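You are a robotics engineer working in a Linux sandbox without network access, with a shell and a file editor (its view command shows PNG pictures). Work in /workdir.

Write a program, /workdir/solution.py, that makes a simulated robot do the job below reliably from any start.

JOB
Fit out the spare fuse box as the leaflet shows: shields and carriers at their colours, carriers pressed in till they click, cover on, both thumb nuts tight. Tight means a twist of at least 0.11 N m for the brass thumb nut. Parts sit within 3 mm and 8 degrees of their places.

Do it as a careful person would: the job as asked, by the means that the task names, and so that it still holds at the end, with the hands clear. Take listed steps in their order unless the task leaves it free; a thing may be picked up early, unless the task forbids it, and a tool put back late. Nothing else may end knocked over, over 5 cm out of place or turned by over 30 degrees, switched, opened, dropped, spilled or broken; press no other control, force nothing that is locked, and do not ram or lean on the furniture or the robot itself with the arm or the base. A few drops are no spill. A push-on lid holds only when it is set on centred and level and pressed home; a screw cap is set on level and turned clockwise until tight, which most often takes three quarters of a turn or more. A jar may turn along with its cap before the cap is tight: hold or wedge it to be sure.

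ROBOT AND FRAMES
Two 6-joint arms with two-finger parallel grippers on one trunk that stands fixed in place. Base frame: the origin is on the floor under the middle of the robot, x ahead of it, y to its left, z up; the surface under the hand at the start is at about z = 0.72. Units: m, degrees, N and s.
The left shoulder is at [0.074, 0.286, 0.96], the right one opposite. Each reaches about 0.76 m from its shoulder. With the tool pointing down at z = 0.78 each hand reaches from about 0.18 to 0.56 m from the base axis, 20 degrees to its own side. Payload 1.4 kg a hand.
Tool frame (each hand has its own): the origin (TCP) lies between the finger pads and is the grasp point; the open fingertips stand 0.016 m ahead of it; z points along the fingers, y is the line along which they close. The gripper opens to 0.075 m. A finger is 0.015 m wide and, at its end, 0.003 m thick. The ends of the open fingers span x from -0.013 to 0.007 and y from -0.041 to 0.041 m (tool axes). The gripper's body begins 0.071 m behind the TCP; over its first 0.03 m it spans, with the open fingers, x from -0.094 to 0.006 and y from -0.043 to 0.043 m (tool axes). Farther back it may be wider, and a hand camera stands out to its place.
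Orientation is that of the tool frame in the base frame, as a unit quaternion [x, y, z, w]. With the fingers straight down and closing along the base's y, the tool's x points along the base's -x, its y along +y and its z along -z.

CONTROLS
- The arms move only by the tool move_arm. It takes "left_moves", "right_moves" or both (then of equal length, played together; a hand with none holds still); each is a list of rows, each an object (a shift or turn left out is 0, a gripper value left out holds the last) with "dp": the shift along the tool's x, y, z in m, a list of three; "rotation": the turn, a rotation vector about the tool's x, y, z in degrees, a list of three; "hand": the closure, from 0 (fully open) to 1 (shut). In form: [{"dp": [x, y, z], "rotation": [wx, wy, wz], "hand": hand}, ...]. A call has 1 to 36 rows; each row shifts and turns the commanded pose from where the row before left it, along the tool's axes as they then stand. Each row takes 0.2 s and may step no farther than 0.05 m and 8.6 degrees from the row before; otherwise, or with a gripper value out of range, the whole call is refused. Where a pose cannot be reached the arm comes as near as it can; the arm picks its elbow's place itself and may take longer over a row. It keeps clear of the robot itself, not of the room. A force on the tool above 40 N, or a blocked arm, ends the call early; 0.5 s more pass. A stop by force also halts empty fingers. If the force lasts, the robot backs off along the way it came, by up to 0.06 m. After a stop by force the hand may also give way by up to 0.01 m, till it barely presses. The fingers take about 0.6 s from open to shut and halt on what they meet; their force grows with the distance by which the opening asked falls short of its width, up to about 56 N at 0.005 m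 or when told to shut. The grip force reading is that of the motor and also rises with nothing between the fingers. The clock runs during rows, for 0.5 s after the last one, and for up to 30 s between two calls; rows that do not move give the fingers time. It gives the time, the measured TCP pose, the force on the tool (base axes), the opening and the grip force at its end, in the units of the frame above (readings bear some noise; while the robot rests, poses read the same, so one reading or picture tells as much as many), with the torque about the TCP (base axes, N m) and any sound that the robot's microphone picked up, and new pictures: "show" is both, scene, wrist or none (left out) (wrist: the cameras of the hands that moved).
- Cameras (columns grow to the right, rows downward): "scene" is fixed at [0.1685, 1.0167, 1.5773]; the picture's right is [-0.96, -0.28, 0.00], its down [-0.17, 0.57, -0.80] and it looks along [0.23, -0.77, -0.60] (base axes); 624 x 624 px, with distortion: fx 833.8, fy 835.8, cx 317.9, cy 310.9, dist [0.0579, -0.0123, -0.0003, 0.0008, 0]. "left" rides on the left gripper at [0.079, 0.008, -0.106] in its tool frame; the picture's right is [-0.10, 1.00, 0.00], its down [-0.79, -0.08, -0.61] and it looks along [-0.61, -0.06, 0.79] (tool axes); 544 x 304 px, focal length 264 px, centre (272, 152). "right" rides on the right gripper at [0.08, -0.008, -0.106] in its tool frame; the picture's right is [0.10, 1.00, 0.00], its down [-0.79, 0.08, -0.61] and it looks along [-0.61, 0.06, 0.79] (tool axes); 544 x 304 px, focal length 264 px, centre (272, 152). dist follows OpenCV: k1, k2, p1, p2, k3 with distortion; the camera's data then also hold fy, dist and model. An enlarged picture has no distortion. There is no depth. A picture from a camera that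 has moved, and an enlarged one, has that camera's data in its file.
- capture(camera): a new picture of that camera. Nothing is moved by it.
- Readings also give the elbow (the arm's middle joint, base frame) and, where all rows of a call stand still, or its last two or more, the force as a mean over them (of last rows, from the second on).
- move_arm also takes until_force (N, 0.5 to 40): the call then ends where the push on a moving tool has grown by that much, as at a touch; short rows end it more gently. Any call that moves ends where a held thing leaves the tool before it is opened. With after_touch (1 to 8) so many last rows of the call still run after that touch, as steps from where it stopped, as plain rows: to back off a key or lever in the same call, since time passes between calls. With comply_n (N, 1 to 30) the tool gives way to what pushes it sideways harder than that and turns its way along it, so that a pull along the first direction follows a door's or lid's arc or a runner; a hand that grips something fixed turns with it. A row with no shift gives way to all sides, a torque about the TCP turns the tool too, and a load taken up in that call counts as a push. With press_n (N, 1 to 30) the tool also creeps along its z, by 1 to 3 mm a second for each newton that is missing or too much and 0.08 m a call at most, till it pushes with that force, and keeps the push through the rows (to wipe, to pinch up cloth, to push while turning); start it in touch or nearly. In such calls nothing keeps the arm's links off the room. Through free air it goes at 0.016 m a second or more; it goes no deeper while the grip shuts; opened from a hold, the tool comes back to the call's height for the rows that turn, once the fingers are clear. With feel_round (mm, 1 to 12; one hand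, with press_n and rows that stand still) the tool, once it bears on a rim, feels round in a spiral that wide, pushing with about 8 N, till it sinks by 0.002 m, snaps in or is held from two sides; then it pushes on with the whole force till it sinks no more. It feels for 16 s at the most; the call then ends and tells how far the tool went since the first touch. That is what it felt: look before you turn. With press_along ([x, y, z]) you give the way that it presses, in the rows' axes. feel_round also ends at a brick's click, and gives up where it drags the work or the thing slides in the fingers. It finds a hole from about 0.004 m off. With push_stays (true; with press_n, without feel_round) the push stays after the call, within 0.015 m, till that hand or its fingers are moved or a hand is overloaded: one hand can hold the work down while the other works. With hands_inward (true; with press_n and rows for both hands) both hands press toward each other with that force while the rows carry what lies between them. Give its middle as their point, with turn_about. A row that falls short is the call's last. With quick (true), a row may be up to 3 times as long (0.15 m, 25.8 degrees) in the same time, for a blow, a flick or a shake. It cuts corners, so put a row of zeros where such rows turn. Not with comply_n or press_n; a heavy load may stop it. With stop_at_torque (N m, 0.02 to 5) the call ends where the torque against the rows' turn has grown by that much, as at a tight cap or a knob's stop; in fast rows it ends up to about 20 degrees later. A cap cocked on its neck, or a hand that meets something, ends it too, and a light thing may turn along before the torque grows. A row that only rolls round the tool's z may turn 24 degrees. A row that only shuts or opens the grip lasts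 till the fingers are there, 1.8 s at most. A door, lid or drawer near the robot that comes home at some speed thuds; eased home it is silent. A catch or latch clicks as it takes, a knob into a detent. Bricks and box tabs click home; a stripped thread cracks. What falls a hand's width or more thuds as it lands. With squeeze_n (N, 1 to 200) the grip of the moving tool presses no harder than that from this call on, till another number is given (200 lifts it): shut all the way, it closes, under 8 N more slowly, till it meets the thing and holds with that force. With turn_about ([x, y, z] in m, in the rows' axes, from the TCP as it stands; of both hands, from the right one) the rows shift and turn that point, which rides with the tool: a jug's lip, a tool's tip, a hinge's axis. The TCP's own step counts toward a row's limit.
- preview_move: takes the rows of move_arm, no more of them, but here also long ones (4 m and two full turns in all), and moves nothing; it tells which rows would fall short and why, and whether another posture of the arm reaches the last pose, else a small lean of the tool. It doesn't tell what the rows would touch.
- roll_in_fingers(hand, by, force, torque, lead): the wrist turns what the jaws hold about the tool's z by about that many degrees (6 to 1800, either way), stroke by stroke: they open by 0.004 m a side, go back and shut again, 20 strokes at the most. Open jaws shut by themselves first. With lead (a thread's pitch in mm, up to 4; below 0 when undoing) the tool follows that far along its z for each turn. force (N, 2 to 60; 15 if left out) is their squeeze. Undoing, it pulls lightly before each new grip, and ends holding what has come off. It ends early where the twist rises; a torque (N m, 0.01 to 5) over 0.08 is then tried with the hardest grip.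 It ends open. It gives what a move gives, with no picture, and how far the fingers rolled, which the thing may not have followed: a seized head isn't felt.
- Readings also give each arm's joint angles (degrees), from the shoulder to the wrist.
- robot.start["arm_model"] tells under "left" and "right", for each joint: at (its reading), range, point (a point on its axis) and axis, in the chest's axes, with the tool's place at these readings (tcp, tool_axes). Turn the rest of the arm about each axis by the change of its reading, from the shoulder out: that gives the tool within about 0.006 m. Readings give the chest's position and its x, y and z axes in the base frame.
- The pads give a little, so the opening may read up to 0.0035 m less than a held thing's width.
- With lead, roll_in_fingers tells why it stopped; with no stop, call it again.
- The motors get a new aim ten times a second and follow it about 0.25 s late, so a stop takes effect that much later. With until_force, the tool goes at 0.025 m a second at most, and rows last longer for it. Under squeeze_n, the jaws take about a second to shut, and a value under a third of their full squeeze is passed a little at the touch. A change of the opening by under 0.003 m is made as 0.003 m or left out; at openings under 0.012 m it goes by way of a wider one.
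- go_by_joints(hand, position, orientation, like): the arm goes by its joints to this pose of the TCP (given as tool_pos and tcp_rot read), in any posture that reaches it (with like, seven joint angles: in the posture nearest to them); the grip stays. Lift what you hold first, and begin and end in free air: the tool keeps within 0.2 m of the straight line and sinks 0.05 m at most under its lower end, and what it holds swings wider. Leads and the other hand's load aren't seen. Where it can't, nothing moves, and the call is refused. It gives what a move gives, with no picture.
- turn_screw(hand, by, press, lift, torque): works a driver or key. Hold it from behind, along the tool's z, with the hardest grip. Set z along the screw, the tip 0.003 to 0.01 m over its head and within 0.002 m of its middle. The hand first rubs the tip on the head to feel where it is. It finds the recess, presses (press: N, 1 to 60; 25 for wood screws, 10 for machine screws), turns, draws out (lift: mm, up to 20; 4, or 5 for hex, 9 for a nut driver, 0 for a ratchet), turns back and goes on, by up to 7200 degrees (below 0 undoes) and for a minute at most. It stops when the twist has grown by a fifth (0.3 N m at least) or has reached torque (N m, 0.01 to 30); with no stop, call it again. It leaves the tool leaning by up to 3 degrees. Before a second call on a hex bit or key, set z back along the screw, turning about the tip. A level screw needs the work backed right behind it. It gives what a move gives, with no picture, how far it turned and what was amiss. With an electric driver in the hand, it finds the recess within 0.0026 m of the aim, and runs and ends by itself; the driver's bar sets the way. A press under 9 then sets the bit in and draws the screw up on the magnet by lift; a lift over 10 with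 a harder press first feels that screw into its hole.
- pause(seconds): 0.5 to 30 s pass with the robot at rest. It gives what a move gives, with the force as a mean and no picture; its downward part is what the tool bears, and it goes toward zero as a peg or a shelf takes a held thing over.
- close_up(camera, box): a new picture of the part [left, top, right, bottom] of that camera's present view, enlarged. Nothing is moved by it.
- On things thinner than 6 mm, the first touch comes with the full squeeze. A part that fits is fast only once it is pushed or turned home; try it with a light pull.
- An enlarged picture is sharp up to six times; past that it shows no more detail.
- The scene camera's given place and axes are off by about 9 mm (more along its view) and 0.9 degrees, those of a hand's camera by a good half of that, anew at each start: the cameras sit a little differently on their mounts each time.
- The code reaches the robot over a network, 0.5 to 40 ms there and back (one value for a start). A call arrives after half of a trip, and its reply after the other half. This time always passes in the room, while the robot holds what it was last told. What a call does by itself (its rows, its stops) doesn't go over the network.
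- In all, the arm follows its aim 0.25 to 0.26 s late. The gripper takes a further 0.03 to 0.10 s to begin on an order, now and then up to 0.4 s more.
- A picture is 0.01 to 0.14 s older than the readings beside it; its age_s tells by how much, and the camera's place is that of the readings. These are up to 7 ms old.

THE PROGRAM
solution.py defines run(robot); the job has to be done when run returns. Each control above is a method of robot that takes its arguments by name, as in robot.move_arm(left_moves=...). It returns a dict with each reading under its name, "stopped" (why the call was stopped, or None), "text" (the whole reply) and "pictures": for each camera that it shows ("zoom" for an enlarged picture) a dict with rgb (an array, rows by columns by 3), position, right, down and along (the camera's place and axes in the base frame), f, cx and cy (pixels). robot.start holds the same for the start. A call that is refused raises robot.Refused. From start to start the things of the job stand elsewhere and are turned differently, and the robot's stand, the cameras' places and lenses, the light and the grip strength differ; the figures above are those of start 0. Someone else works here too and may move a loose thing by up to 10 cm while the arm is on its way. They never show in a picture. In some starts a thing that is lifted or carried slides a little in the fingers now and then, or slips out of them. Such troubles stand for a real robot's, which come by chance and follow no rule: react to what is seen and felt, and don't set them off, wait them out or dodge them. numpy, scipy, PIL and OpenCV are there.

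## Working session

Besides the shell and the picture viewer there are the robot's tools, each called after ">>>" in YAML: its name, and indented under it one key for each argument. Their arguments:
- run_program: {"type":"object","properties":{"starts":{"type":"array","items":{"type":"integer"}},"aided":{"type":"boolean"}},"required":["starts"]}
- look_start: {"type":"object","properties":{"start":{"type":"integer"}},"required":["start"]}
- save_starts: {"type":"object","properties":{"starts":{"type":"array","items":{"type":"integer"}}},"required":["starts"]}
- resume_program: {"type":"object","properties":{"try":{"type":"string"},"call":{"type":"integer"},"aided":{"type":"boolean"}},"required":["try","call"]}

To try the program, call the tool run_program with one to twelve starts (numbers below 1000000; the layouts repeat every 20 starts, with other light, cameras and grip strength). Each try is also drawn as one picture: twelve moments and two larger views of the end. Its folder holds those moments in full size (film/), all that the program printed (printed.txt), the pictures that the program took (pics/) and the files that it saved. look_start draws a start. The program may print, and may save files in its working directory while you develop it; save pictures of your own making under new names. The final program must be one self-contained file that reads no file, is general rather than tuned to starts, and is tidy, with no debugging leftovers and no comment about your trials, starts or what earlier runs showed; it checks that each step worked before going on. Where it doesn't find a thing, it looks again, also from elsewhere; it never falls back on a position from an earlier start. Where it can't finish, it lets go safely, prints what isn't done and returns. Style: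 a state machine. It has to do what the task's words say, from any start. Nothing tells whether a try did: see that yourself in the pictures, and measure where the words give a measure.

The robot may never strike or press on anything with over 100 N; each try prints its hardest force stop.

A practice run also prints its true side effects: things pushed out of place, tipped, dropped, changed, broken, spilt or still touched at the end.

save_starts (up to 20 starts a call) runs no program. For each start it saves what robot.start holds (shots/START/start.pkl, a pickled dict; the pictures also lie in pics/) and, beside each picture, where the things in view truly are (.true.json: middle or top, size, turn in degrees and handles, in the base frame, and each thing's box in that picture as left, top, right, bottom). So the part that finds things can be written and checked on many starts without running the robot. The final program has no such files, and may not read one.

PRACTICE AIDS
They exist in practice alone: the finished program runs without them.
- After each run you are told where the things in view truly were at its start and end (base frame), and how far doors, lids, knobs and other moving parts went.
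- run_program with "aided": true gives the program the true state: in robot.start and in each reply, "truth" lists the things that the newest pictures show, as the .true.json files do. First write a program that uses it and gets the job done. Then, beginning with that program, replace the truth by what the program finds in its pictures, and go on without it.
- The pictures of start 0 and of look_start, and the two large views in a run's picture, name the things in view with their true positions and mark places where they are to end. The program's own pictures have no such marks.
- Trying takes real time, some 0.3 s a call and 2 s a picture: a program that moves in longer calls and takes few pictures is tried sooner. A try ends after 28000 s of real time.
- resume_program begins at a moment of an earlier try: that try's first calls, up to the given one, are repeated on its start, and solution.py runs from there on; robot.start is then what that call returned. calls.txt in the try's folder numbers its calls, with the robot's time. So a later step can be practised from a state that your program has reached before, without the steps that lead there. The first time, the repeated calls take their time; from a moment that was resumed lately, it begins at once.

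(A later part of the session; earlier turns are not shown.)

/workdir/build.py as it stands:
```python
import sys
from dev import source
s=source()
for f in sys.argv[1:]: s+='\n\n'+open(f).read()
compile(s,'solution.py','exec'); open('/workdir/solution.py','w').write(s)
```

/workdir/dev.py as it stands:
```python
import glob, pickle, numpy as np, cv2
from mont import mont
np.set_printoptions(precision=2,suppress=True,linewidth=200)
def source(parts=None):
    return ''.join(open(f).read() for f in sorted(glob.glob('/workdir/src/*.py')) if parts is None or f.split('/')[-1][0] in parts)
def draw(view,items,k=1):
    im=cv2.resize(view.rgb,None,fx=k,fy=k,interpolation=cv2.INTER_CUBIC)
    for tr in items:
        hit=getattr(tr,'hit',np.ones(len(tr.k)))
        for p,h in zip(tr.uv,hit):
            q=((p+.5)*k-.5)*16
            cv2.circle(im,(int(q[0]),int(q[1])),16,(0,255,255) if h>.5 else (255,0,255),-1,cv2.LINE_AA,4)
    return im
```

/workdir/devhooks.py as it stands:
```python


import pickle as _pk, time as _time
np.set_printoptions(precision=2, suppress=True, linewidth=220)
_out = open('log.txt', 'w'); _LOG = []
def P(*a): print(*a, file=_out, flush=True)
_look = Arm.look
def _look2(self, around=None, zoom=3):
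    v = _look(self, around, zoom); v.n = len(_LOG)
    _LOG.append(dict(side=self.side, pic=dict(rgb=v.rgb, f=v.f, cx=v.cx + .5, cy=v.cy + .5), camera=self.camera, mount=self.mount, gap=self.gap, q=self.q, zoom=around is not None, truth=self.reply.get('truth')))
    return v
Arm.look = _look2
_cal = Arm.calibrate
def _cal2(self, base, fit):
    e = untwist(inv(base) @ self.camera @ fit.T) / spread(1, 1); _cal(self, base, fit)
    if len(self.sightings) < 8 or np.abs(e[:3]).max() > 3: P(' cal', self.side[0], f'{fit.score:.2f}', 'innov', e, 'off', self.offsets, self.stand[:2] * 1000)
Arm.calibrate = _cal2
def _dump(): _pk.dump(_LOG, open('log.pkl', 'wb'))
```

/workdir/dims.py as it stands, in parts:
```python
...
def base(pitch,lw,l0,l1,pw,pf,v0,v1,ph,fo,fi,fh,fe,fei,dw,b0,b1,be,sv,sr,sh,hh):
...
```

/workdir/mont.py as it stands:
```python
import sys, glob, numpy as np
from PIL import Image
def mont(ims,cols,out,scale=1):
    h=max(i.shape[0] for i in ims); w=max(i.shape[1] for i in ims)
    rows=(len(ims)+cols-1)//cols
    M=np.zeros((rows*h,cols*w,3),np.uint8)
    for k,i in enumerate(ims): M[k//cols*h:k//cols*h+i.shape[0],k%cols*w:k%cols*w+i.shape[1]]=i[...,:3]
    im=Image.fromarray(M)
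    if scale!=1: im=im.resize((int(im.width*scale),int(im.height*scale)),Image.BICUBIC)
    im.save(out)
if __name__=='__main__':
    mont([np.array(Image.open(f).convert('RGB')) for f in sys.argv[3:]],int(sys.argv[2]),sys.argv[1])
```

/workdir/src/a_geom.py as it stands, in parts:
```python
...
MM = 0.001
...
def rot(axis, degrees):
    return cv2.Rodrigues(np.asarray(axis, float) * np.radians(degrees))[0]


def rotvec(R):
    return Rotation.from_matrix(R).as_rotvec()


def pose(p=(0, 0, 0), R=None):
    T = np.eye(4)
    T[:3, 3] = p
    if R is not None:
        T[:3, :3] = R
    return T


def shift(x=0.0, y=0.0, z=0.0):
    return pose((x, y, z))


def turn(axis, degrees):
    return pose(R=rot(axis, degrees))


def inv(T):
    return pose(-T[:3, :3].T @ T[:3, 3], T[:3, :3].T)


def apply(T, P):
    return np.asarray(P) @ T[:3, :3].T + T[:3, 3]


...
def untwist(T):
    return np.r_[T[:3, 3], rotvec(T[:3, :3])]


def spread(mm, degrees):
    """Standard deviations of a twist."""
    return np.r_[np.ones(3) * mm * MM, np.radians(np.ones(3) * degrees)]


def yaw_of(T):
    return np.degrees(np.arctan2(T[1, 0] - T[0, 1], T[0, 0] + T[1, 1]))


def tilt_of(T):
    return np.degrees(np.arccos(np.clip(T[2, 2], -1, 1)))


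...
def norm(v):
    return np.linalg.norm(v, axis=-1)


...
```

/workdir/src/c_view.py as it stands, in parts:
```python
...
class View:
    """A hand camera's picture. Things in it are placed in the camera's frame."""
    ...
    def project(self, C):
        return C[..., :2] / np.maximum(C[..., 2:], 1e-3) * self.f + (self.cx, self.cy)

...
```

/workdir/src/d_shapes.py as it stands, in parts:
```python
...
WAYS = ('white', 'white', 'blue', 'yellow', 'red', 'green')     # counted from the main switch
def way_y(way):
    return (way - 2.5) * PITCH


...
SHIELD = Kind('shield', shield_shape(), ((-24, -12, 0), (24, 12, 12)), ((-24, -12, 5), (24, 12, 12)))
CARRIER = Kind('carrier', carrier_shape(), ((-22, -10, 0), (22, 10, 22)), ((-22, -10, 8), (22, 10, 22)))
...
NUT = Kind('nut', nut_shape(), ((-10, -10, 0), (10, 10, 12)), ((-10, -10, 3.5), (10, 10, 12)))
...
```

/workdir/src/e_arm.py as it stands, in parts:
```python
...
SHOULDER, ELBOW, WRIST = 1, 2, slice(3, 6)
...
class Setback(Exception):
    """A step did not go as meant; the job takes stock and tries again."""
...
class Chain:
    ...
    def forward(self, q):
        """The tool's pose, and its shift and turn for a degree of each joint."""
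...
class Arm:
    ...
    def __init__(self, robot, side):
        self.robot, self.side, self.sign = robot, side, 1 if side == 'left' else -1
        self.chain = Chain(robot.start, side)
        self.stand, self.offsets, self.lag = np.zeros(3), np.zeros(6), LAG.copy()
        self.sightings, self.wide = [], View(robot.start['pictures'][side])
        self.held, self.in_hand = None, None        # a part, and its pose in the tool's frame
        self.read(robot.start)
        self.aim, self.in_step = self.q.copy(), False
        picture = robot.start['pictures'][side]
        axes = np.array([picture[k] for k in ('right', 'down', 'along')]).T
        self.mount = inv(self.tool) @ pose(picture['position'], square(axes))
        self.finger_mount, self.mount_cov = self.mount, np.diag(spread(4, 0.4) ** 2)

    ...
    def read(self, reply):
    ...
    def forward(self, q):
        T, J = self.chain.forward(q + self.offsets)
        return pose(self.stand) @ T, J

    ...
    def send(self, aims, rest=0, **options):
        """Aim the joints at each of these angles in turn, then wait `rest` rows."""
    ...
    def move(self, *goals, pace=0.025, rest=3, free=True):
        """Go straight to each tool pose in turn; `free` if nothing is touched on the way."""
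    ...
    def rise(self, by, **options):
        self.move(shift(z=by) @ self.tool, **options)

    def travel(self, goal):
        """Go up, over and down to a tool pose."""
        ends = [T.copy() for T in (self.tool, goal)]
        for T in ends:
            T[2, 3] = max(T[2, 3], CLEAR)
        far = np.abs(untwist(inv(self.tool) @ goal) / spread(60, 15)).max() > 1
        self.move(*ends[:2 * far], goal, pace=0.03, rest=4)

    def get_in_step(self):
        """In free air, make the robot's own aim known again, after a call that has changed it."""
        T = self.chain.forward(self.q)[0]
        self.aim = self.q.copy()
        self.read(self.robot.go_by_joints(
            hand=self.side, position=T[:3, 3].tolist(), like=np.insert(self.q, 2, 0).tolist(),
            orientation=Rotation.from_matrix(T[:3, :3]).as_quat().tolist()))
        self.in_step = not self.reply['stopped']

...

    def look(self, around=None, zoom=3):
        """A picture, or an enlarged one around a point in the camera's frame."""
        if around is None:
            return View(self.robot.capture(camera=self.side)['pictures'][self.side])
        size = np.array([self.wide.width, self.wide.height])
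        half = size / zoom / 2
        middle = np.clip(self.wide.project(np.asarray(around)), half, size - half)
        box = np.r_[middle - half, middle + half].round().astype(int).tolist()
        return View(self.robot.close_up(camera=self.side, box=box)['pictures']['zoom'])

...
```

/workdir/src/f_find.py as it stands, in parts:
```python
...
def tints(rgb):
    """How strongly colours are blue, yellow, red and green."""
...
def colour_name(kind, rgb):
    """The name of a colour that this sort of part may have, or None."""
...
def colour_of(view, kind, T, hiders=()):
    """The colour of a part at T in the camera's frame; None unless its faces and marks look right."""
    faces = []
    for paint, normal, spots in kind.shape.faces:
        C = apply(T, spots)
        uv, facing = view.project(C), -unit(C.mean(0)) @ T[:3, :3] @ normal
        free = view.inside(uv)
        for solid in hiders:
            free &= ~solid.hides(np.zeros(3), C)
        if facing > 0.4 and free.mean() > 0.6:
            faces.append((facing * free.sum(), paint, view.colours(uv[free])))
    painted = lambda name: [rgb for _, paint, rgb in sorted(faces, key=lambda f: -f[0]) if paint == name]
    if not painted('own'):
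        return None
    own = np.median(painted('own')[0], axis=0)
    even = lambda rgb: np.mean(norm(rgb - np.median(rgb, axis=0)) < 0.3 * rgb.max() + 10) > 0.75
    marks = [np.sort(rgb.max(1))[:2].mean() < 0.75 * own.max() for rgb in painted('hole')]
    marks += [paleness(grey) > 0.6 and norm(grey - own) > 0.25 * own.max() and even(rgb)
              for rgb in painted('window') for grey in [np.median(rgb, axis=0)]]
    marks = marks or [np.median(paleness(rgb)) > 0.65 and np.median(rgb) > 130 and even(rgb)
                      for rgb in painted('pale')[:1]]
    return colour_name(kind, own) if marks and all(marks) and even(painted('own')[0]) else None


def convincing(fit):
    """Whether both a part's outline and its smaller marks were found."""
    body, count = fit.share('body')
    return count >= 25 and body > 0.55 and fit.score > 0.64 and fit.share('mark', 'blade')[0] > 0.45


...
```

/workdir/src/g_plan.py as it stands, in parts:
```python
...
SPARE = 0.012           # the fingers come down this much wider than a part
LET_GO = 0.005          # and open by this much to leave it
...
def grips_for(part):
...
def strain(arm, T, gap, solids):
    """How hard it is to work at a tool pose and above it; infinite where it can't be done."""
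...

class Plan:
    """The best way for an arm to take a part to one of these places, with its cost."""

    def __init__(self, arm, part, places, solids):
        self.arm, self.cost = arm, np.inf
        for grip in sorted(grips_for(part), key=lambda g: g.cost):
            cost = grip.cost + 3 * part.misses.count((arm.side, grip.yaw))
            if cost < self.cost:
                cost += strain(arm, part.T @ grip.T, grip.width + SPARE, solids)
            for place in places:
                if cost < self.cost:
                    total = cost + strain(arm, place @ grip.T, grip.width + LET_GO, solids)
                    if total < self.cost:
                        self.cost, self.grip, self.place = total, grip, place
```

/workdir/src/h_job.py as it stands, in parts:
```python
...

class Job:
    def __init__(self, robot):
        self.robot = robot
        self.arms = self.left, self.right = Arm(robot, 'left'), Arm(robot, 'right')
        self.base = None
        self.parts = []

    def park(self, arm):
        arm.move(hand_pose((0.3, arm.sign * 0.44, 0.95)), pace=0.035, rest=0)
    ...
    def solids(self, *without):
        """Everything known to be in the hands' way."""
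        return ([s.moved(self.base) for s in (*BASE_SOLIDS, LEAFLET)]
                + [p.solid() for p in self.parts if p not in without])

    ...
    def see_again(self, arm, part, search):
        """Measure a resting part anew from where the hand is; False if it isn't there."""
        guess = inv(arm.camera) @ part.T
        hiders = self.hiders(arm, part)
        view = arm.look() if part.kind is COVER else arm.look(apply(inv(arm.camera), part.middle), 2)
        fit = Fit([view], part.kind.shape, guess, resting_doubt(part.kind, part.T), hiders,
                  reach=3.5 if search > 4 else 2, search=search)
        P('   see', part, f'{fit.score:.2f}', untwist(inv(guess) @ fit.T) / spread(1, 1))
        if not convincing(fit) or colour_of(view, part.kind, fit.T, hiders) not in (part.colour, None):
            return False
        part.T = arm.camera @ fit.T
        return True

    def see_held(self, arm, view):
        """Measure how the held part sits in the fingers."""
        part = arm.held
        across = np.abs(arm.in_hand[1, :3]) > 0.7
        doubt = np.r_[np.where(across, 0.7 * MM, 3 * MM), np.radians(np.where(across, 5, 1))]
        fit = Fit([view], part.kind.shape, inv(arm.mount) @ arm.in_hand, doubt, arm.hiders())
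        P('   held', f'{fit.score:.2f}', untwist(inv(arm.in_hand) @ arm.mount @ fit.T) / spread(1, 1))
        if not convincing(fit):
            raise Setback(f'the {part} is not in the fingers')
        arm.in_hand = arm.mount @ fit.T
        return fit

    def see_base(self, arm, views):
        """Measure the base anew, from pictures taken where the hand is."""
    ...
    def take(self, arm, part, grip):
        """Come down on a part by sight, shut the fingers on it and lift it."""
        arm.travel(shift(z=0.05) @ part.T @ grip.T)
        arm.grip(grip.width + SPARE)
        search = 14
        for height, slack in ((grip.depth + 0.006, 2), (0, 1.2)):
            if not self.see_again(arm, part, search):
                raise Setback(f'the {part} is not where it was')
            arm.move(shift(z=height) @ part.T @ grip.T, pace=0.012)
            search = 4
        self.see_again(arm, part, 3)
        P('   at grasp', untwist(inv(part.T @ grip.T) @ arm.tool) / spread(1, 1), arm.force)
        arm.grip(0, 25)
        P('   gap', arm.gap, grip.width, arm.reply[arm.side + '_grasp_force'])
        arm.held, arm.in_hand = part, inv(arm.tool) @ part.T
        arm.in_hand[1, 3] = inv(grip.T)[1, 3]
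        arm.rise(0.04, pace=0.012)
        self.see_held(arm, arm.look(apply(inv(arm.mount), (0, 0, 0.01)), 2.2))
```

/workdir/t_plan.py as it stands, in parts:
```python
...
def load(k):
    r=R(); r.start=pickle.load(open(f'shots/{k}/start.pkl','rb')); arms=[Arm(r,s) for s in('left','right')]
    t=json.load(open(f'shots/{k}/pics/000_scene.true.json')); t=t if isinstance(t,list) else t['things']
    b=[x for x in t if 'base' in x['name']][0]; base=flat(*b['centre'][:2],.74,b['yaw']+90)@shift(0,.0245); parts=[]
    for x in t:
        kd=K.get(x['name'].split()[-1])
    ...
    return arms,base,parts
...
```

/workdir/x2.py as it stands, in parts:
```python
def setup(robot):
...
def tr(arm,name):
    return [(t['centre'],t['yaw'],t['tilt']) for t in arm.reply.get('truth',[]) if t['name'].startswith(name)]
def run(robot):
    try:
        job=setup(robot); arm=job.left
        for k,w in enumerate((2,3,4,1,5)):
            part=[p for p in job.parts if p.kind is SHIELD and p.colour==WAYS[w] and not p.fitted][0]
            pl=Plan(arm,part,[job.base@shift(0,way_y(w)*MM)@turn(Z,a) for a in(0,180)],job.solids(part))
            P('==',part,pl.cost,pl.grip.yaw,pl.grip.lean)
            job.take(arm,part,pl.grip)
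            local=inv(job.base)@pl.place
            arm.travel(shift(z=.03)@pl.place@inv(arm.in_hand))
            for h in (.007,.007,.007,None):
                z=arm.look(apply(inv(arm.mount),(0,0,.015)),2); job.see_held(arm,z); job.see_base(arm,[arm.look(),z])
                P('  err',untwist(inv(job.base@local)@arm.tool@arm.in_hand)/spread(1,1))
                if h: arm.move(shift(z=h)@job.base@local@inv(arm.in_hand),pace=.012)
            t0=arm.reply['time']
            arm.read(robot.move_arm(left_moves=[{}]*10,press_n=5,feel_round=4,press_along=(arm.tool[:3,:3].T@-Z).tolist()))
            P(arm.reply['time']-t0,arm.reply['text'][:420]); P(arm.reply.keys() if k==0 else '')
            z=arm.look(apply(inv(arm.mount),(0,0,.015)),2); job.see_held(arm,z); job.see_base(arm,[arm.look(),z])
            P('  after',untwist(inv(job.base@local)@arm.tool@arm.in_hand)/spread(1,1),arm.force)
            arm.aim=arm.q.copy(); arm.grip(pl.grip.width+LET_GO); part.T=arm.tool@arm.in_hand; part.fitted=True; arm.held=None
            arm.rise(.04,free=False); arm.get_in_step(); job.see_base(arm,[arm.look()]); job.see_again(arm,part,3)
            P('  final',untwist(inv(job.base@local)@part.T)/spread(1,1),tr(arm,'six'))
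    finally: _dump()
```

>>> run_program:
  starts: [1]
  aided: true

```text
start 1: the program crashed; ended at 139 s after 78 calls; force stops 0; side effects: none; picture: runs/013_start1/film.png
truly, at the start (base frame, m): six-way fuse base middle [0.477, 0.122, 0.755], turned -90.0 degrees; green fuse shield middle [0.499, 0.416, 0.73], turned -99.0 degrees; red fuse shield middle [0.396, 0.5, 0.73], turned -90.0 degrees; yellow fuse shield middle [0.482, 0.36, 0.73], turned -90.0 degrees; blue fuse shield middle [0.396, 0.36, 0.73], turned -90.0 degrees; white fuse shield middle [0.482, 0.5, 0.73], turned -90.0 degrees; white fuse shield middle [0.396, 0.43, 0.73], turned -90.0 degrees; fuse cover middle [0.576, 0.43, 0.75], turned -90.0 degrees; green fuse carrier middle [0.396, -0.255, 0.745], turned -90.0 degrees; red fuse carrier middle [0.482, -0.115, 0.745], turned -90.0 degrees; yellow fuse carrier middle [0.396, -0.115, 0.745], turned -90.0 degrees; blue fuse carrier middle [0.482, -0.185, 0.745], turned -90.0 degrees; white fuse carrier middle [0.396, -0.185, 0.745], turned -90.0 degrees; white fuse carrier middle [0.482, -0.255, 0.745], turned -90.0 degrees; brass thumb nut middle [0.571, -0.169, 0.73], turned -26.0 degrees; brass thumb nut middle [0.568, -0.225, 0.73], turned -90.0 degrees
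truly, at the end (base frame, m): six-way fuse base middle [0.477, 0.122, 0.755], turned -90.0 degrees; green fuse shield middle [0.499, 0.416, 0.73], turned -99.0 degrees; red fuse shield middle [0.396, 0.5, 0.73], turned -90.0 degrees; yellow fuse shield middle [0.482, 0.36, 0.73], turned -90.0 degrees; blue fuse shield middle [0.475, 0.132, 0.748], turned -91.0 degrees; white fuse shield middle [0.482, 0.5, 0.73], turned -90.0 degrees; white fuse shield middle [0.396, 0.43, 0.73], turned -90.0 degrees; fuse cover middle [0.576, 0.43, 0.75], turned -90.0 degrees; green fuse carrier middle [0.396, -0.255, 0.745], turned -90.0 degrees; red fuse carrier middle [0.482, -0.115, 0.745], turned -90.0 degrees; yellow fuse carrier middle [0.396, -0.115, 0.745], turned -90.0 degrees; blue fuse carrier middle [0.482, -0.185, 0.745], turned -90.0 degrees; white fuse carrier middle [0.396, -0.185, 0.745], turned -90.0 degrees; white fuse carrier middle [0.482, -0.255, 0.745], turned -90.0 degrees; brass thumb nut middle [0.571, -0.169, 0.73], turned -26.0 degrees; brass thumb nut middle [0.568, -0.225, 0.73], turned -90.0 degrees
Traceback (most recent call last):
  File "solution.py", line 1299, in run
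    job.take(arm,part,pl.grip)
    ~~~~~~~~^^^^^^^^^^^^^^^^^^
  File "solution.py", line 1250, in take
    raise Setback(f'the {part} is not where it was')
<run_path>.Setback: the yellow shield is not where it was
```

```bash
cd /workdir && cat runs/013_start1/log.txt | cut -c1-700; cat > show.py <<'E'
from dev import *
import sys
L=pickle.load(open(sys.argv[1]+'/log.pkl','rb')); idx=[int(a) for a in sys.argv[3:]]
print(len(L),[(l['pic']['rgb'].shape[1],int(l['pic']['f'])) for l in (L[i] for i in idx)])
ims=[cv2.resize(L[i]['pic']['rgb'],(544,304),interpolation=cv2.INTER_AREA) for i in idx]
mont(ims,int(sys.argv[2]),'v/a.png')
E
python3 show.py runs/013_start1 3 -15 -13 -11 -6 -3 -1
```

```text
 cal r 0.76 innov [ 0.   -0.    5.96  1.6   1.01 -0.  ] off [ 0.46  0.38  0.19 -0.12  1.8   0.33] [-2.42  4.89]
 cal r 0.79 innov [-1.14  2.98  1.12  0.54 -0.18 -0.05] off [-1.07  0.39  0.23 -0.16  1.57 -1.26] [-10.96  14.17]
 cal r 0.76 innov [ 2.08  2.94  2.64  0.68 -0.46  0.12] off [-0.65  0.21  0.67 -0.12  2.03 -0.67] [-8.05 12.59]
 cal r 0.77 innov [ 1.8  -2.94 -2.13 -0.04  0.07 -0.19] off [-0.66  0.04  0.88 -0.1   1.99 -0.69] [-7.97 13.75]
 cal r 0.78 innov [ 0.47  1.1   1.98  0.25 -0.08 -0.02] off [-0.75 -0.04  1.12 -0.18  1.99 -0.77] [-8.24 14.56]
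 cal r 0.77 innov [-0.8   2.57  2.03  0.16 -0.01  0.28] off [-0.74 -0.05  1.19 -0.17  1.82 -0.76] [-7.47 13.94]
 cal l 0.79 innov [-5.02  6.2  -4.88  2.24  4.16  2.32] off [ 0.78 -0.18 -0.13 -4.26 -0.78 -1.41] [-19.56  14.09]
 cal l 0.80 innov [ 1.34  1.96  0.03  0.04 -0.22  0.36] off [ 0.74 -0.32  0.04 -4.15 -0.91 -1.59] [-18.73  12.87]
 cal l 0.79 innov [-1.48 -2.45  0.82 -0.03  0.35 -0.33] off [ 0.3  -0.28  0.03 -4.3  -1.   -1.92] [-19.88  10.88]
 cal l 0.79 innov [-3.18  6.41  2.19  0.32  0.3   0.89] off [ 1.86 -0.98  1.43 -5.03 -0.88 -0.64] [-12.52  19.74]
 cal l 0.80 innov [ 2.1  -2.26 -1.01  0.08 -0.14 -0.23] off [ 1.52 -1.05  1.5  -5.14 -0.96 -0.99] [-14.02  17.76]
 cal l 0.77 innov [-0.45 -0.4  -1.42 -0.27  0.01 -0.37] off [ 0.98 -0.66  0.73 -4.7  -0.88 -1.34] [-17.    14.63]
[('white carrier', np.float64(0.84)), ('brass nut', np.float64(0.84)), ('green carrier', np.float64(0.83)), ('yellow carrier', np.float64(0.78)), ('blue carrier', np.float64(0.86)), ('red carrier', np.float64(0.85)), ('brass nut', np.float64(0.84)), ('white carrier', np.float64(0.77)), ('green shield', np.float64(0.86)), ('red shield', np.float64(0.84)), ('white shield', np.float64(0.82)), ('white shield', np.float64(0.81)), ('blue shield', np.float64(0.8)), ('yellow shield', np.float64(0.86)), ('cream cover', np.float64(0.81))]
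== blue shield 1.8054754451824895 0 10
   see blue shield 0.85 [-0.07 -1.99  1.03  0.18 -0.09  0.02]
   see blue shield 0.84 [-0.1   1.12 -0.08  0.19  0.01  0.05]
   see blue shield 0.84 [ 0.36  0.25 -0.24  0.39 -0.21  0.15]
   at grasp [ 2.46  0.35  0.16  0.37  0.49 -0.1 ] [0.25 0.13 1.03]
   gap 0.0232 0.024 26.1
   held 0.84 [ 0.05  0.04  0.1  -0.11 -0.1   0.3 ]
   held 0.84 [-1.17  0.14  1.07  0.11  0.7   0.02]
   base 0.81 [-0.21 -2.32  0.4  -0.04 -0.08 -0.15]
  err [-4.77 -0.43 28.15  0.22  0.99  0.06]
   held 0.85 [-0.06 -0.05  0.17 -0.13 -0.2  -0.21]
   base 0.82 [ 0.32  1.7  -0.24 -0.05  0.09  0.24]
  err [-1.38 -1.67  6.97 -0.25 -0.15 -0.24]
   held 0.85 [-0.02 -0.    0.02  0.    0.01 -0.02]
   base 0.82 [ 0.76  0.39  0.12  0.06 -0.04  0.04]
  err [-2.42 -1.27  6.87 -0.14  0.14 -0.24]
   held 0.85 [ 0.08 -0.03 -0.08 -0.03 -0.03  0.02]
   base 0.82 [-0.25  0.11  0.08  0.02  0.04  0.  ]
  err [-0.54 -0.37  7.93 -0.2   0.04 -0.04]
18.299999999999997 time: 124.0
left_tool_pos: [0.4735, 0.1357, 0.7593]
left_tcp_rot: [-0.016, 0.998, 0.022, 0.062]
left_wrist_force: [2.1, -0.5, 6.7]
left_mean force: [-0.62, 0.13, 5.99]
left_moment: [-0.07, 0.02, -0.04]
left_finger_gap: 0.0232
left_grasp_force: 25.7
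left_joint angles: [21.3, 54.4, 0.0, 75.2, 44.7, 95.0, 23.0]
left_elbow: [0.2791, 0.2148, 1.1139]
right_tool_pos: [0.3124, -0.4469, 0.957]
right_tcp_rot: [0.002, 1.0, 0.00
dict_keys(['stopped', 'text', 'time', 'left_tool_pos', 'left_tcp_rot', 'left_wrist_force', 'left_mean force', 'left_moment', 'left_finger_gap', 'left_grasp_force', 'left_joint angles', 'left_elbow', 'right_tool_pos', 'right_tcp_rot', 'right_wrist_force', 'right_mean force', 'right_moment', 'right_finger_gap', 'right_grasp_force', 'right_joint angles', 'right_elbow', "left joints allow a turn about the tool's z of", 'the left tool went since the first touch', 'chest position', 'chest axes', 'truth', 'pictures'])
   held 0.84 [-0.64 -0.    0.3   0.02  5.22 -0.09]
   base 0.82 [-1.67 -2.31 -0.25 -0.09 -0.01 -0.26]
  after [-1.38  0.15  1.81  0.33  4.08  0.49] [-0.62  0.13  5.99]
   base 0.81 [ 1.04  0.32  0.34 -0.06 -0.1  -0.  ]
   see blue shield 0.85 [-2.4  -0.15  1.21 -0.15  0.68 -1.86]
  final [-3.67  0.42  2.88  0.32  4.7  -1.35] [([0.477, 0.122, 0.755], -90.0, 0)]
== yellow shield 3.285837232985312 270 10
   see yellow shield 0.86 [ 5.46 -6.05 -3.09 -0.07 -0.21 -0.6 ]
   see yellow shield 0.85 [ 0.16 -2.38  0.08  1.17  0.1  -0.33]
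37 [(544, 578), (544, 264), (544, 264), (544, 528), (544, 528), (544, 528)]
```

View /workdir/v/a.png

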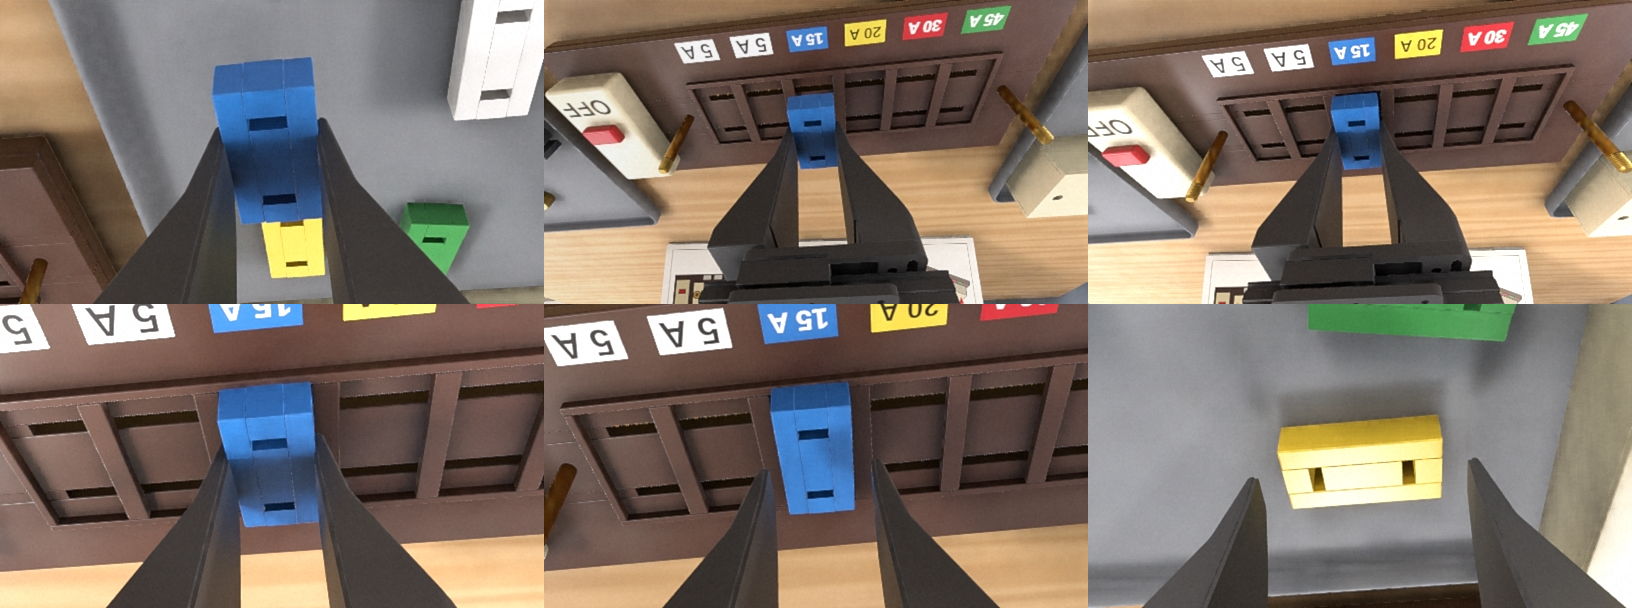

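```bash
cd /workdir && python3 - <<'E'
from dev import *
exec(source('abcdef'))
L=pickle.load(open('runs/013_start1/log.pkl','rb')); v=View(L[-1]['pic']); print(v.rgb[178,260],v.rgb[140,270],tints(v.rgb[178,260].astype(float)))
s=open('src/e_arm.py').read()
s=s.replace('''    def look(self, around=None, zoom=3):
''','''    def look(self, around=None, zoom=2):
''')
s=s.replace('''        half = size / zoom / 2
        middle = np.clip(self.wide.project(np.asarray(around)), half, size - half)
        box = np.r_[middle - half, middle + half].round().astype(int).tolist()
''','''        part = size // 16 * round(16 / zoom)
        corner = np.clip(self.wide.project(np.asarray(around)) - part / 2, 0, size - part).astype(int)
        box = np.r_[corner, corner + part].tolist()
''')
s=s.replace('''    def get_in_step(self):''','''    def trim(self, goal, slack):
        """Bring the wrist's joints to these angles, stepping away and back till they land there."""
        for _ in range(14):
            off = np.abs(goal - self.q) > slack
            if not off.any():
                return
            away = np.where(off, goal - self.landing - 1.1, self.q)
            self.send([away, away, np.where(off, goal + self.landing, self.q)], rest=1)
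            self.landing += off * np.clip(0.25 * (goal - self.q), -0.1, 0.1)
            P('      trim', off[3:] * 1, (self.q - goal), self.landing[3:])

    def dip(self, by):
        """Lower the tool by the shoulder alone, so that no other joint slips."""
        step = -by / self.forward(self.q)[1][2, SHOULDER]
        aim = self.q.copy()
        aim[SHOULDER] += self.lag[int(step < 0), SHOULDER] + step
        self.send([aim - 0.6 * step * np.eye(6)[SHOULDER], aim], rest=2)

    def get_in_step(self):''')
s=s.replace("        self.held, self.in_hand = None, None","        self.landing = np.full(6, 0.65)\n        self.held, self.in_hand = None, None")
open('src/e_arm.py','w').write(s)
s=open('src/h_job.py').read()
s=s.replace("""        if not convincing(fit) or colour_of(view, part.kind, fit.T, hiders) not in (part.colour, None):
""","""        if not convincing(fit):
""")
s=s.replace("(0, 0, 0.01)), 2.2))","(0, 0, 0.01)), 2))")
s+='''
    def measure(self, arm, seat):
        """The held part's pose in its seat's frame, from new pictures."""
        near = arm.look(apply(inv(arm.mount), (0, 0, 0.02)), 2)
        self.see_held(arm, near)
        self.see_base(arm, [arm.look(), near])
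        return inv(self.base @ seat) @ arm.tool @ arm.in_hand

    def enter(self, arm, seat, mouth, slack):
        """Lead the held part into its seat, whose mouth lies `mouth` above its final place."""
        tip = np.array([0, 0, -0.018 * (arm.held.kind is CARRIER)])
        for _ in range(16):
            E = self.measure(arm, seat)
            S = self.base @ seat
            tool, J = arm.forward(arm.q)
            point = apply(tool @ arm.in_hand, tip)
            rates = S[:3, :3].T @ (J[:3] + np.cross(J[3:].T, point - tool[:3, 3]).T)
            off = apply(E, tip) - tip - (0, 0, mouth)
            drift = rates[:2, SHOULDER] / rates[2, SHOULDER]
            miss = off[:2] - drift * off[2]
            P('  off', off / MM, 'miss', miss / MM, 'rot', np.degrees(rotvec(E[:3, :3])))
            if tilt_of(E) > 1.6 or norm(miss) > 0.004 or not 0.001 < off[2] < 0.0055:
                hover = pose(np.r_[drift * 0.0035, mouth + 0.0035])
                arm.move(S @ hover @ inv(arm.in_hand), pace=0.012)
            elif np.abs(miss).max() > slack or abs(yaw_of(E)) > 0.45:
                spin = np.degrees(S[:3, 2] @ J[3:])
                A = np.r_[rates[:2] - np.outer(drift, rates[2]), [spin]][:, WRIST]
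                goal, room = arm.q.copy(), np.full(6, np.inf)
                goal[WRIST] -= np.linalg.solve(A, np.r_[miss, yaw_of(E)])
                room[WRIST] = *(0.6 * slack / norm(A[:2, :2].T)), 0.25
                arm.trim(goal, room)
            else:
                arm.dip(off[2] + 0.003)
                sunk = mouth - (inv(S) @ arm.tool @ arm.in_hand)[2, 3]
                P('  dipped', sunk / MM, arm.force)
                if sunk > 0.0015:
                    return
                arm.dip(-0.003)
        raise Setback(f'the {arm.held} does not go in')
'''
open('src/h_job.py','w').write(s)
s=open('devhooks.py').read().replace("zoom=3","zoom=2"); open('devhooks.py','w').write(s)
s=open('x2.py').read()
a=s.index("            for h in (.007"); b=s.index("            z=arm.look(apply(inv(arm.mount),(0,0,.015)),2); job.see_held(arm,z); job.see_base(arm,[arm.look(),z])\n            P('  after'")
s=s[:a]+"            job.enter(arm,local,.004,.0003)\n"+s[b:]
s=s.replace("arm.aim=arm.q.copy(); ","").replace(" arm.get_in_step(); job.see_base"," job.see_base").replace("(2,3,4,1,5)","(2,3,4)")
open('x2.py','w').write(s)
E
python3 build.py devhooks.py x2.py
```

```text
[254 255 234] [212 179  58] {'blue': np.float64(-0.11296296296296296), 'yellow': np.float64(0.07037037037037037), 'red': np.float64(-0.15925925925925927), 'green': np.float64(0.005555555555555556)}
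```

>>> run_program:
  starts: [1]
  aided: true

```text
start 1: the program crashed; ended at 218 s after 170 calls; force stops 0; side effects: fb shield3 is still touched; picture: runs/014_start1/film.png
truly, at the start (base frame, m): six-way fuse base middle [0.477, 0.122, 0.755], turned -90.0 degrees; green fuse shield middle [0.499, 0.416, 0.73], turned -99.0 degrees; red fuse shield middle [0.396, 0.5, 0.73], turned -90.0 degrees; yellow fuse shield middle [0.482, 0.36, 0.73], turned -90.0 degrees; blue fuse shield middle [0.396, 0.36, 0.73], turned -90.0 degrees; white fuse shield middle [0.482, 0.5, 0.73], turned -90.0 degrees; white fuse shield middle [0.396, 0.43, 0.73], turned -90.0 degrees; fuse cover middle [0.576, 0.43, 0.75], turned -90.0 degrees; green fuse carrier middle [0.396, -0.255, 0.745], turned -90.0 degrees; red fuse carrier middle [0.482, -0.115, 0.745], turned -90.0 degrees; yellow fuse carrier middle [0.396, -0.115, 0.745], turned -90.0 degrees; blue fuse carrier middle [0.482, -0.185, 0.745], turned -90.0 degrees; white fuse carrier middle [0.396, -0.185, 0.745], turned -90.0 degrees; white fuse carrier middle [0.482, -0.255, 0.745], turned -90.0 degrees; brass thumb nut middle [0.571, -0.169, 0.73], turned -26.0 degrees; brass thumb nut middle [0.568, -0.225, 0.73], turned -90.0 degrees
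truly, at the end (base frame, m): six-way fuse base middle [0.477, 0.122, 0.755], turned -90.0 degrees; green fuse shield middle [0.499, 0.416, 0.73], turned -99.0 degrees; red fuse shield middle [0.396, 0.5, 0.73], turned -90.0 degrees; yellow fuse shield middle [0.482, 0.36, 0.73], turned -90.0 degrees; blue fuse shield middle [0.478, 0.131, 0.752], turned -90.0 degrees; white fuse shield middle [0.482, 0.5, 0.73], turned -90.0 degrees; white fuse shield middle [0.396, 0.43, 0.73], turned -90.0 degrees; fuse cover middle [0.576, 0.43, 0.75], turned -90.0 degrees; green fuse carrier middle [0.396, -0.255, 0.745], turned -90.0 degrees; red fuse carrier middle [0.482, -0.115, 0.745], turned -90.0 degrees; yellow fuse carrier middle [0.396, -0.115, 0.745], turned -90.0 degrees; blue fuse carrier middle [0.482, -0.185, 0.745], turned -90.0 degrees; white fuse carrier middle [0.396, -0.185, 0.745], turned -90.0 degrees; white fuse carrier middle [0.482, -0.255, 0.745], turned -90.0 degrees; brass thumb nut middle [0.571, -0.169, 0.73], turned -26.0 degrees; brass thumb nut middle [0.568, -0.225, 0.73], turned -90.0 degrees
Traceback (most recent call last):
  File "solution.py", line 1360, in run
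    job.enter(arm,local,.004,.0003)
    ~~~~~~~~~^^^^^^^^^^^^^^^^^^^^^^
  File "solution.py", line 1318, in enter
    raise Setback(f'the {arm.held} does not go in')
<run_path>.Setback: the blue shield does not go in
```

```bash
cd /workdir && grep -v -e ' cal ' -e '^\[' -e '   see' -e '   base' runs/014_start1/log.txt | cut -c1-150 | head -90
```

```text
== blue shield 1.9692009558865224 0 10
   at grasp [ 1.73  0.19 -0.04  0.37  0.16  0.16] [0.29 0.12 1.35]
   gap 0.0232 0.024 26.4
   held 0.84 [ 0.   -0.04 -0.08 -0.25 -0.09 -0.02]
   held 0.84 [-1.2   0.18  1.13  0.23  0.66  0.08]
  off [-5.36 -0.56 24.17] miss [-15.1    3.29] rot [ 0.4   1.04 -0.04]
   held 0.85 [-0.15 -0.03  0.26 -0.03 -0.16 -0.18]
  off [-0.78 -2.25  3.62] miss [-2.38 -1.62] rot [ 0.06 -0.02 -0.35]
      trim [1 1 0] [ 0.13 -0.06  0.25 -0.44 -0.25 -0.13] [0.75 0.71 0.65]
      trim [1 1 0] [ 0.2  -0.05  0.25 -0.04  0.02 -0.12] [0.76 0.71 0.65]
      trim [1 0 0] [ 0.18 -0.04  0.23  0.02 -0.07 -0.12] [0.75 0.71 0.65]
      trim [0 1 0] [ 0.23 -0.01  0.17  0.15  0.05 -0.13] [0.75 0.7  0.65]
      trim [1 0 0] [ 0.19 -0.03  0.2  -0.    0.02 -0.12] [0.76 0.7  0.65]
   held 0.85 [ 0.07 -0.01 -0.07  0.   -0.03 -0.01]
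  off [0.09 0.28 2.75] miss [-1.13  0.77] rot [ 0.8  -0.39 -0.22]
      trim [1 0 0] [ 0.05  0.03  0.01 -0.13  0.06 -0.23] [0.79 0.7  0.65]
      trim [1 1 0] [-0.    0.02  0.03 -0.21 -0.06 -0.23] [0.84 0.71 0.65]
      trim [1 1 0] [-0.02 -0.02  0.06 -0.06  0.05 -0.24] [0.85 0.7  0.65]
      trim [1 0 0] [-0.03 -0.02  0.06 -0.05  0.05 -0.24] [0.86 0.7  0.65]
      trim [1 0 0] [-0.1   0.02 -0.02  0.15  0.04 -0.24] [0.83 0.7  0.65]
      trim [1 0 0] [-0.06  0.02 -0.01  0.06  0.06 -0.24] [0.81 0.7  0.65]
      trim [1 1 0] [-0.07 -0.01  0.03 -0.19  0.17 -0.24] [0.86 0.66 0.65]
      trim [1 1 0] [-0.02  0.    0.04 -0.18 -0.05 -0.24] [0.9  0.67 0.65]
      trim [1 0 0] [ 0.03 -0.    0.05  0.13 -0.07 -0.23] [0.87 0.67 0.65]
      trim [1 1 0] [ 0.08  0.01  0.02  0.29  0.05 -0.23] [0.8  0.66 0.65]
      trim [1 0 0] [ 0.11 -0.    0.05  0.13  0.04 -0.23] [0.76 0.66 0.65]
      trim [1 0 0] [ 0.07 -0.01  0.03  0.41 -0.05 -0.24] [0.66 0.66 0.65]
      trim [1 0 0] [ 0.05 -0.07  0.06 -0.02 -0.04 -0.24] [0.67 0.66 0.65]
   held 0.85 [-0.03 -0.01  0.03 -0.14  0.04  0.  ]
  off [ 1.53 -0.58  2.79] miss [ 0.3  -0.09] rot [ 0.45 -0.67 -0.24]
      trim [1 0 0] [-0.04  0.03  0.03 -0.37 -0.03 -0.24] [0.76 0.66 0.65]
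      trim [1 0 0] [-0.1   0.05 -0.03 -0.23 -0.04 -0.23] [0.82 0.66 0.65]
      trim [1 0 0] [-0.1   0.07 -0.02 -0.14 -0.04 -0.23] [0.85 0.66 0.65]
      trim [1 0 0] [-0.07  0.06 -0.01 -0.23 -0.05 -0.23] [0.91 0.66 0.65]
      trim [1 0 0] [ 0.    0.04  0.01 -0.1  -0.04 -0.24] [0.94 0.66 0.65]
      trim [1 0 0] [-0.04 -0.    0.08 -0.21 -0.03 -0.24] [0.99 0.66 0.65]
      trim [1 0 0] [-0.1  -0.    0.29 -0.29 -0.04 -0.24] [1.06 0.66 0.65]
      trim [1 0 0] [-0.06  0.    0.28  0.09  0.04 -0.23] [1.04 0.66 0.65]
      trim [1 0 0] [-0.08  0.08  0.19  0.46  0.05 -0.23] [0.94 0.66 0.65]
      trim [1 0 0] [-0.08  0.05  0.19  0.17  0.05 -0.23] [0.89 0.66 0.65]
      trim [1 0 0] [-0.11  0.03  0.49 -0.41 -0.04 -0.24] [0.99 0.66 0.65]
      trim [1 0 0] [-0.06  0.03  0.5   0.1   0.04 -0.23] [0.97 0.66 0.65]
      trim [1 0 0] [-0.06  0.03  0.46  0.36  0.04 -0.23] [0.88 0.66 0.65]
      trim [1 0 0] [-0.05  0.01  0.51  0.02  0.04 -0.23] [0.87 0.66 0.65]
   held 0.85 [ 0.12 -0.02 -0.1   0.01 -0.07 -0.02]
  off [-1.99  0.84  0.85] miss [-2.38  0.99] rot [ 0.7  -0.16 -0.24]
   held 0.85 [-0.17  0.02  0.15  0.04  0.07  0.  ]
  off [-0.56 -1.17  4.73] miss [-2.63 -0.35] rot [ 0.35  0.01 -0.33]
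      trim [1 1 1] [ 0.07 -0.1   0.21 -0.   -0.04 -0.26] [0.87 0.67 0.72]
      trim [0 0 1] [ 0.15 -0.19  0.33  0.01 -0.13  0.04] [0.87 0.67 0.71]
      trim [0 1 0] [ 0.17 -0.19  0.33  0.01 -0.04  0.04] [0.87 0.68 0.71]
   held 0.85 [ 0.    0.01 -0.    0.03  0.01  0.01]
  off [ 0.94 -0.94  4.75] miss [-1.15 -0.11] rot [ 0.49 -0.29  0.01]
      trim [1 1 0] [ 0.    0.07 -0.08  0.16  0.04 -0.07] [0.83 0.67 0.71]
      trim [1 0 0] [ 0.1   0.05 -0.07  0.29  0.15  0.03] [0.76 0.67 0.71]
      trim [1 1 0] [ 0.04  0.06 -0.1   0.25 -0.07 -0.06] [0.7  0.68 0.71]
      trim [1 1 0] [-0.01  0.05 -0.08 -0.03  0.15 -0.07] [0.71 0.65 0.71]
      trim [0 1 0] [ 0.03  0.06 -0.09  0.05  0.03  0.04] [0.71 0.64 0.71]
      trim [1 0 0] [ 0.02  0.   -0.01 -0.48  0.04  0.04] [0.81 0.64 0.71]
      trim [1 0 0] [ 0.02  0.06 -0.13  0.22  0.04  0.04] [0.75 0.64 0.71]
      trim [1 0 0] [ 0.1   0.01  0.1  -0.48  0.05  0.04] [0.85 0.64 0.71]
      trim [1 0 0] [ 0.09 -0.02  0.13 -0.23  0.05  0.03] [0.91 0.64 0.71]
      trim [1 0 0] [0.14 0.04 0.02 0.28 0.03 0.04] [0.84 0.64 0.71]
      trim [1 0 0] [ 0.11 -0.03  0.34 -0.52  0.04  0.03] [0.94 0.64 0.71]
      trim [1 0 0] [ 0.06 -0.02  0.33 -0.33  0.02  0.04] [1.02 0.64 0.71]
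      trim [1 0 0] [ 0.   -0.02  0.31  0.05  0.04  0.03] [1.01 0.64 0.71]
      trim [1 0 0] [-0.   -0.03  0.35 -0.01  0.05  0.03] [1.01 0.64 0.71]
   held 0.85 [ 0.05  0.   -0.04  0.04 -0.03  0.04]
  off [0.56 0.22 3.53] miss [-1.    0.84] rot [ 0.8  -0.41  0.11]
      trim [1 1 0] [ 0.01  0.05  0.06 -0.09 -0.06 -0.01] [1.03 0.65 0.71]
      trim [1 1 0] [ 0.04  0.04  0.09 -0.06  0.13 -0.01] [1.05 0.62 0.71]
      trim [1 1 0] [ 0.04  0.05  0.06  0.01 -0.07 -0.01] [1.05 0.64 0.71]
      trim [0 1 0] [ 0.02  0.03  0.08  0.04 -0.16  0.09] [1.05 0.68 0.71]
      trim [1 1 0] [ 0.11  0.02  0.18 -0.05  0.14 -0.02] [1.06 0.64 0.71]
      trim [1 1 0] [ 0.11  0.01  0.34  0.01  0.04 -0.01] [1.06 0.63 0.71]
   held 0.85 [-0.02 -0.    0.02 -0.02  0.01 -0.03]
  off [-0.77  0.14  2.3 ] miss [-1.8   0.54] rot [ 0.69 -0.22  0.07]
      trim [1 0 0] [-0.01 -0.01  0.    0.02 -0.03  0.17] [1.05 0.63 0.71]
   held 0.85 [ 0.05 -0.01 -0.05 -0.08 -0.02  0.03]
  off [ 0.97 -0.3   2.21] miss [-0.01  0.09] rot [ 0.5  -0.62  0.09]
  dipped -0.1944021658120479 [-0.1   0.34  1.23]
   held 0.85 [ 0.05  0.01 -0.04  0.18 -0.04 -0.04]
  off [-0.52  0.32  0.36] miss [-0.68  0.38] rot [ 0.76 -0.45  0.05]
   held 0.85 [-0.04  0.    0.06 -0.05  0.02 -0.01]
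  off [-2.13 -1.05  0.56] miss [-2.38 -0.95] rot [-0.05  0.1  -0.4 ]
   held 0.85 [-0.07  0.01  0.06 -0.03  0.03  0.03]
  off [ 0.76 -2.23  5.27] miss [-1.53 -1.32] rot [-0.14 -0.03 -0.38]
      trim [1 1 1] [ 0.02 -0.18  0.25 -0.02 -0.02 -0.08] [1.06 0.64 0.73]
   held 0.85 [ 0.03 -0.02 -0.03 -0.04  0.    0.  ]
  off [ 1.55 -0.83  5.34] miss [-0.79  0.09] rot [ 0.27 -0.24 -0.14]
```

```bash
cd /workdir && python3 - <<'E'
s=open('src/e_arm.py').read()
a=s.index("    def trim(self"); b=s.index("    def get_in_step(self):")
s=s[:a]+'''    def lead(self, *places, pace=0.002, rest=2):
        """Lead the held part through these poses; the soft joints give way where it touches."""
        self.move(*(T @ inv(self.in_hand) for T in places), pace=pace, rest=rest, free=False)

'''+s[b:]
s=s.replace("        self.landing = np.full(6, 0.65)\n","")
open('src/e_arm.py','w').write(s)
s=open('src/h_job.py').read()
s=s[:s.index("    def enter(self")]
s+='''    def fit_shield(self, arm, way):
        """Put the shield's low corner into its pocket, and slide it into the pocket's corner."""
        seat, side = seat_of(SHIELD, way), low_side(way)
        corner = np.array([-24, side * 12, 0]) * MM
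        for _ in range(6):
            E = self.measure(arm, seat)
            x, y, z = (apply(E, corner) - corner) * (1, -side, 1) / MM
            P('  corner', np.array([x, y, z]), np.degrees(rotvec(E[:3, :3])))
            S = self.base @ seat
            if z > 12:
                arm.lead(S @ tilted_shield(side, 3, 8), pace=0.012, rest=3)
            elif z > 3:
                arm.lead(S @ tilted_shield(side, 3, 6), S @ tilted_shield(side, 3, 0))
            elif max(x, y) > 0.4:
                arm.lead(S @ tilted_shield(side, -3, 0))
            else:
                return
        raise Setback(f'the {arm.held} does not go in')
'''
s=s.replace('''class Job:''','''def seat_of(kind, way):
    return shift(0, way_y(way) * MM, 0.012 * (kind is CARRIER))


def low_side(way):
    """The hand leans to this side, away from the nearer stud."""
    return 1 if way < 3 else -1


def tilted_shield(side, inward, height):
    """A shield's pose over its seat, with its near corner low: so many mm inward and up."""
    corner = np.array([-24, side * 12, 0]) * MM
    return pose(corner + np.array([inward, -side * inward, height]) * MM,
                rot(Y, -4.5) @ rot(X, -side * 9)) @ pose(-corner)


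class Job:''')
open('src/h_job.py','w').write(s)
s=open('src/g_plan.py').read()
a=s.index("class Plan:")
s=s[:a]+'''class Plan:
    """The best way for an arm to take a part to a place, with its cost."""

    def __init__(self, arm, part, place, solids):
        self.arm, self.place, self.cost = arm, place, np.inf
        for grip in sorted(grips_for(part), key=lambda g: g.cost):
            cost = grip.cost + 3 * part.misses.count((arm.side, grip.yaw))
            if cost < self.cost:
                cost += strain(arm, part.T @ grip.T, grip.width + SPARE, solids)
            for angle in range(0, 360, 30 if part.kind is NUT else 180):
                if cost < self.cost:
                    T = place @ turn(Z, angle) @ grip.T
                    total = cost + strain(arm, T, grip.width + LET_GO, solids)
                    if total < self.cost:
                        self.cost, self.grip, self.spin = total, grip, turn(Z, angle)
'''
open('src/g_plan.py','w').write(s)
s=open('src/f_find.py').read()
s=s.replace('''    return colour_name(kind, own) if marks and all(marks) and even(painted('own')[0]) else None
''','''    if not (marks and all(marks) and even(painted('own')[0])):
        return None
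    name = colour_name(kind, own)
    shaded = [colour_name(kind, np.median(rgb, axis=0)) for rgb in painted('own')[1:] + painted('hole')]
    return 'yellow' if name == 'white' and shaded.count('yellow') > len(shaded) / 2 else name
''')
open('src/f_find.py','w').write(s)
s=open('x2.py').read()
s=s[:s.index('def run(robot)')]+'''def grab(job,arm,kind,colour,place):
    part=[p for p in job.parts if p.kind is kind and p.colour==colour and not p.fitted][0]
    pl=Plan(arm,part,place,job.solids(part))
    P('==',part,pl.cost,pl.grip.yaw,pl.grip.lean)
    job.take(arm,part,pl.grip); arm.in_hand=arm.in_hand@inv(pl.spin)
    arm.travel(shift(z=.025)@place@inv(arm.in_hand)); return part,pl
def leave(job,arm,part,pl,seat):
    arm.grip(pl.grip.width+LET_GO); part.T=job.base@seat; part.fitted=True; arm.held=None
    arm.rise(.04,free=False); job.see_base(arm,[arm.look()]); job.see_again(arm,part,3)
    P('  final',untwist(inv(job.base@seat)@part.T)/spread(1,1),tr(arm,'six'))
def shields(job):
    arm=job.left
    for w in (0,1,2,5,4,3):
        seat=seat_of(SHIELD,w); part,pl=grab(job,arm,SHIELD,WAYS[w],job.base@seat@tilted_shield(low_side(w),0,1))
        job.fit_shield(arm,w); leave(job,arm,part,pl,seat)
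def run(robot):
    try:
        job=setup(robot); shields(job)
    finally: _dump()
'''
open('x2.py','w').write(s)
E
python3 build.py devhooks.py x2.py
```

```text
(no output)
```

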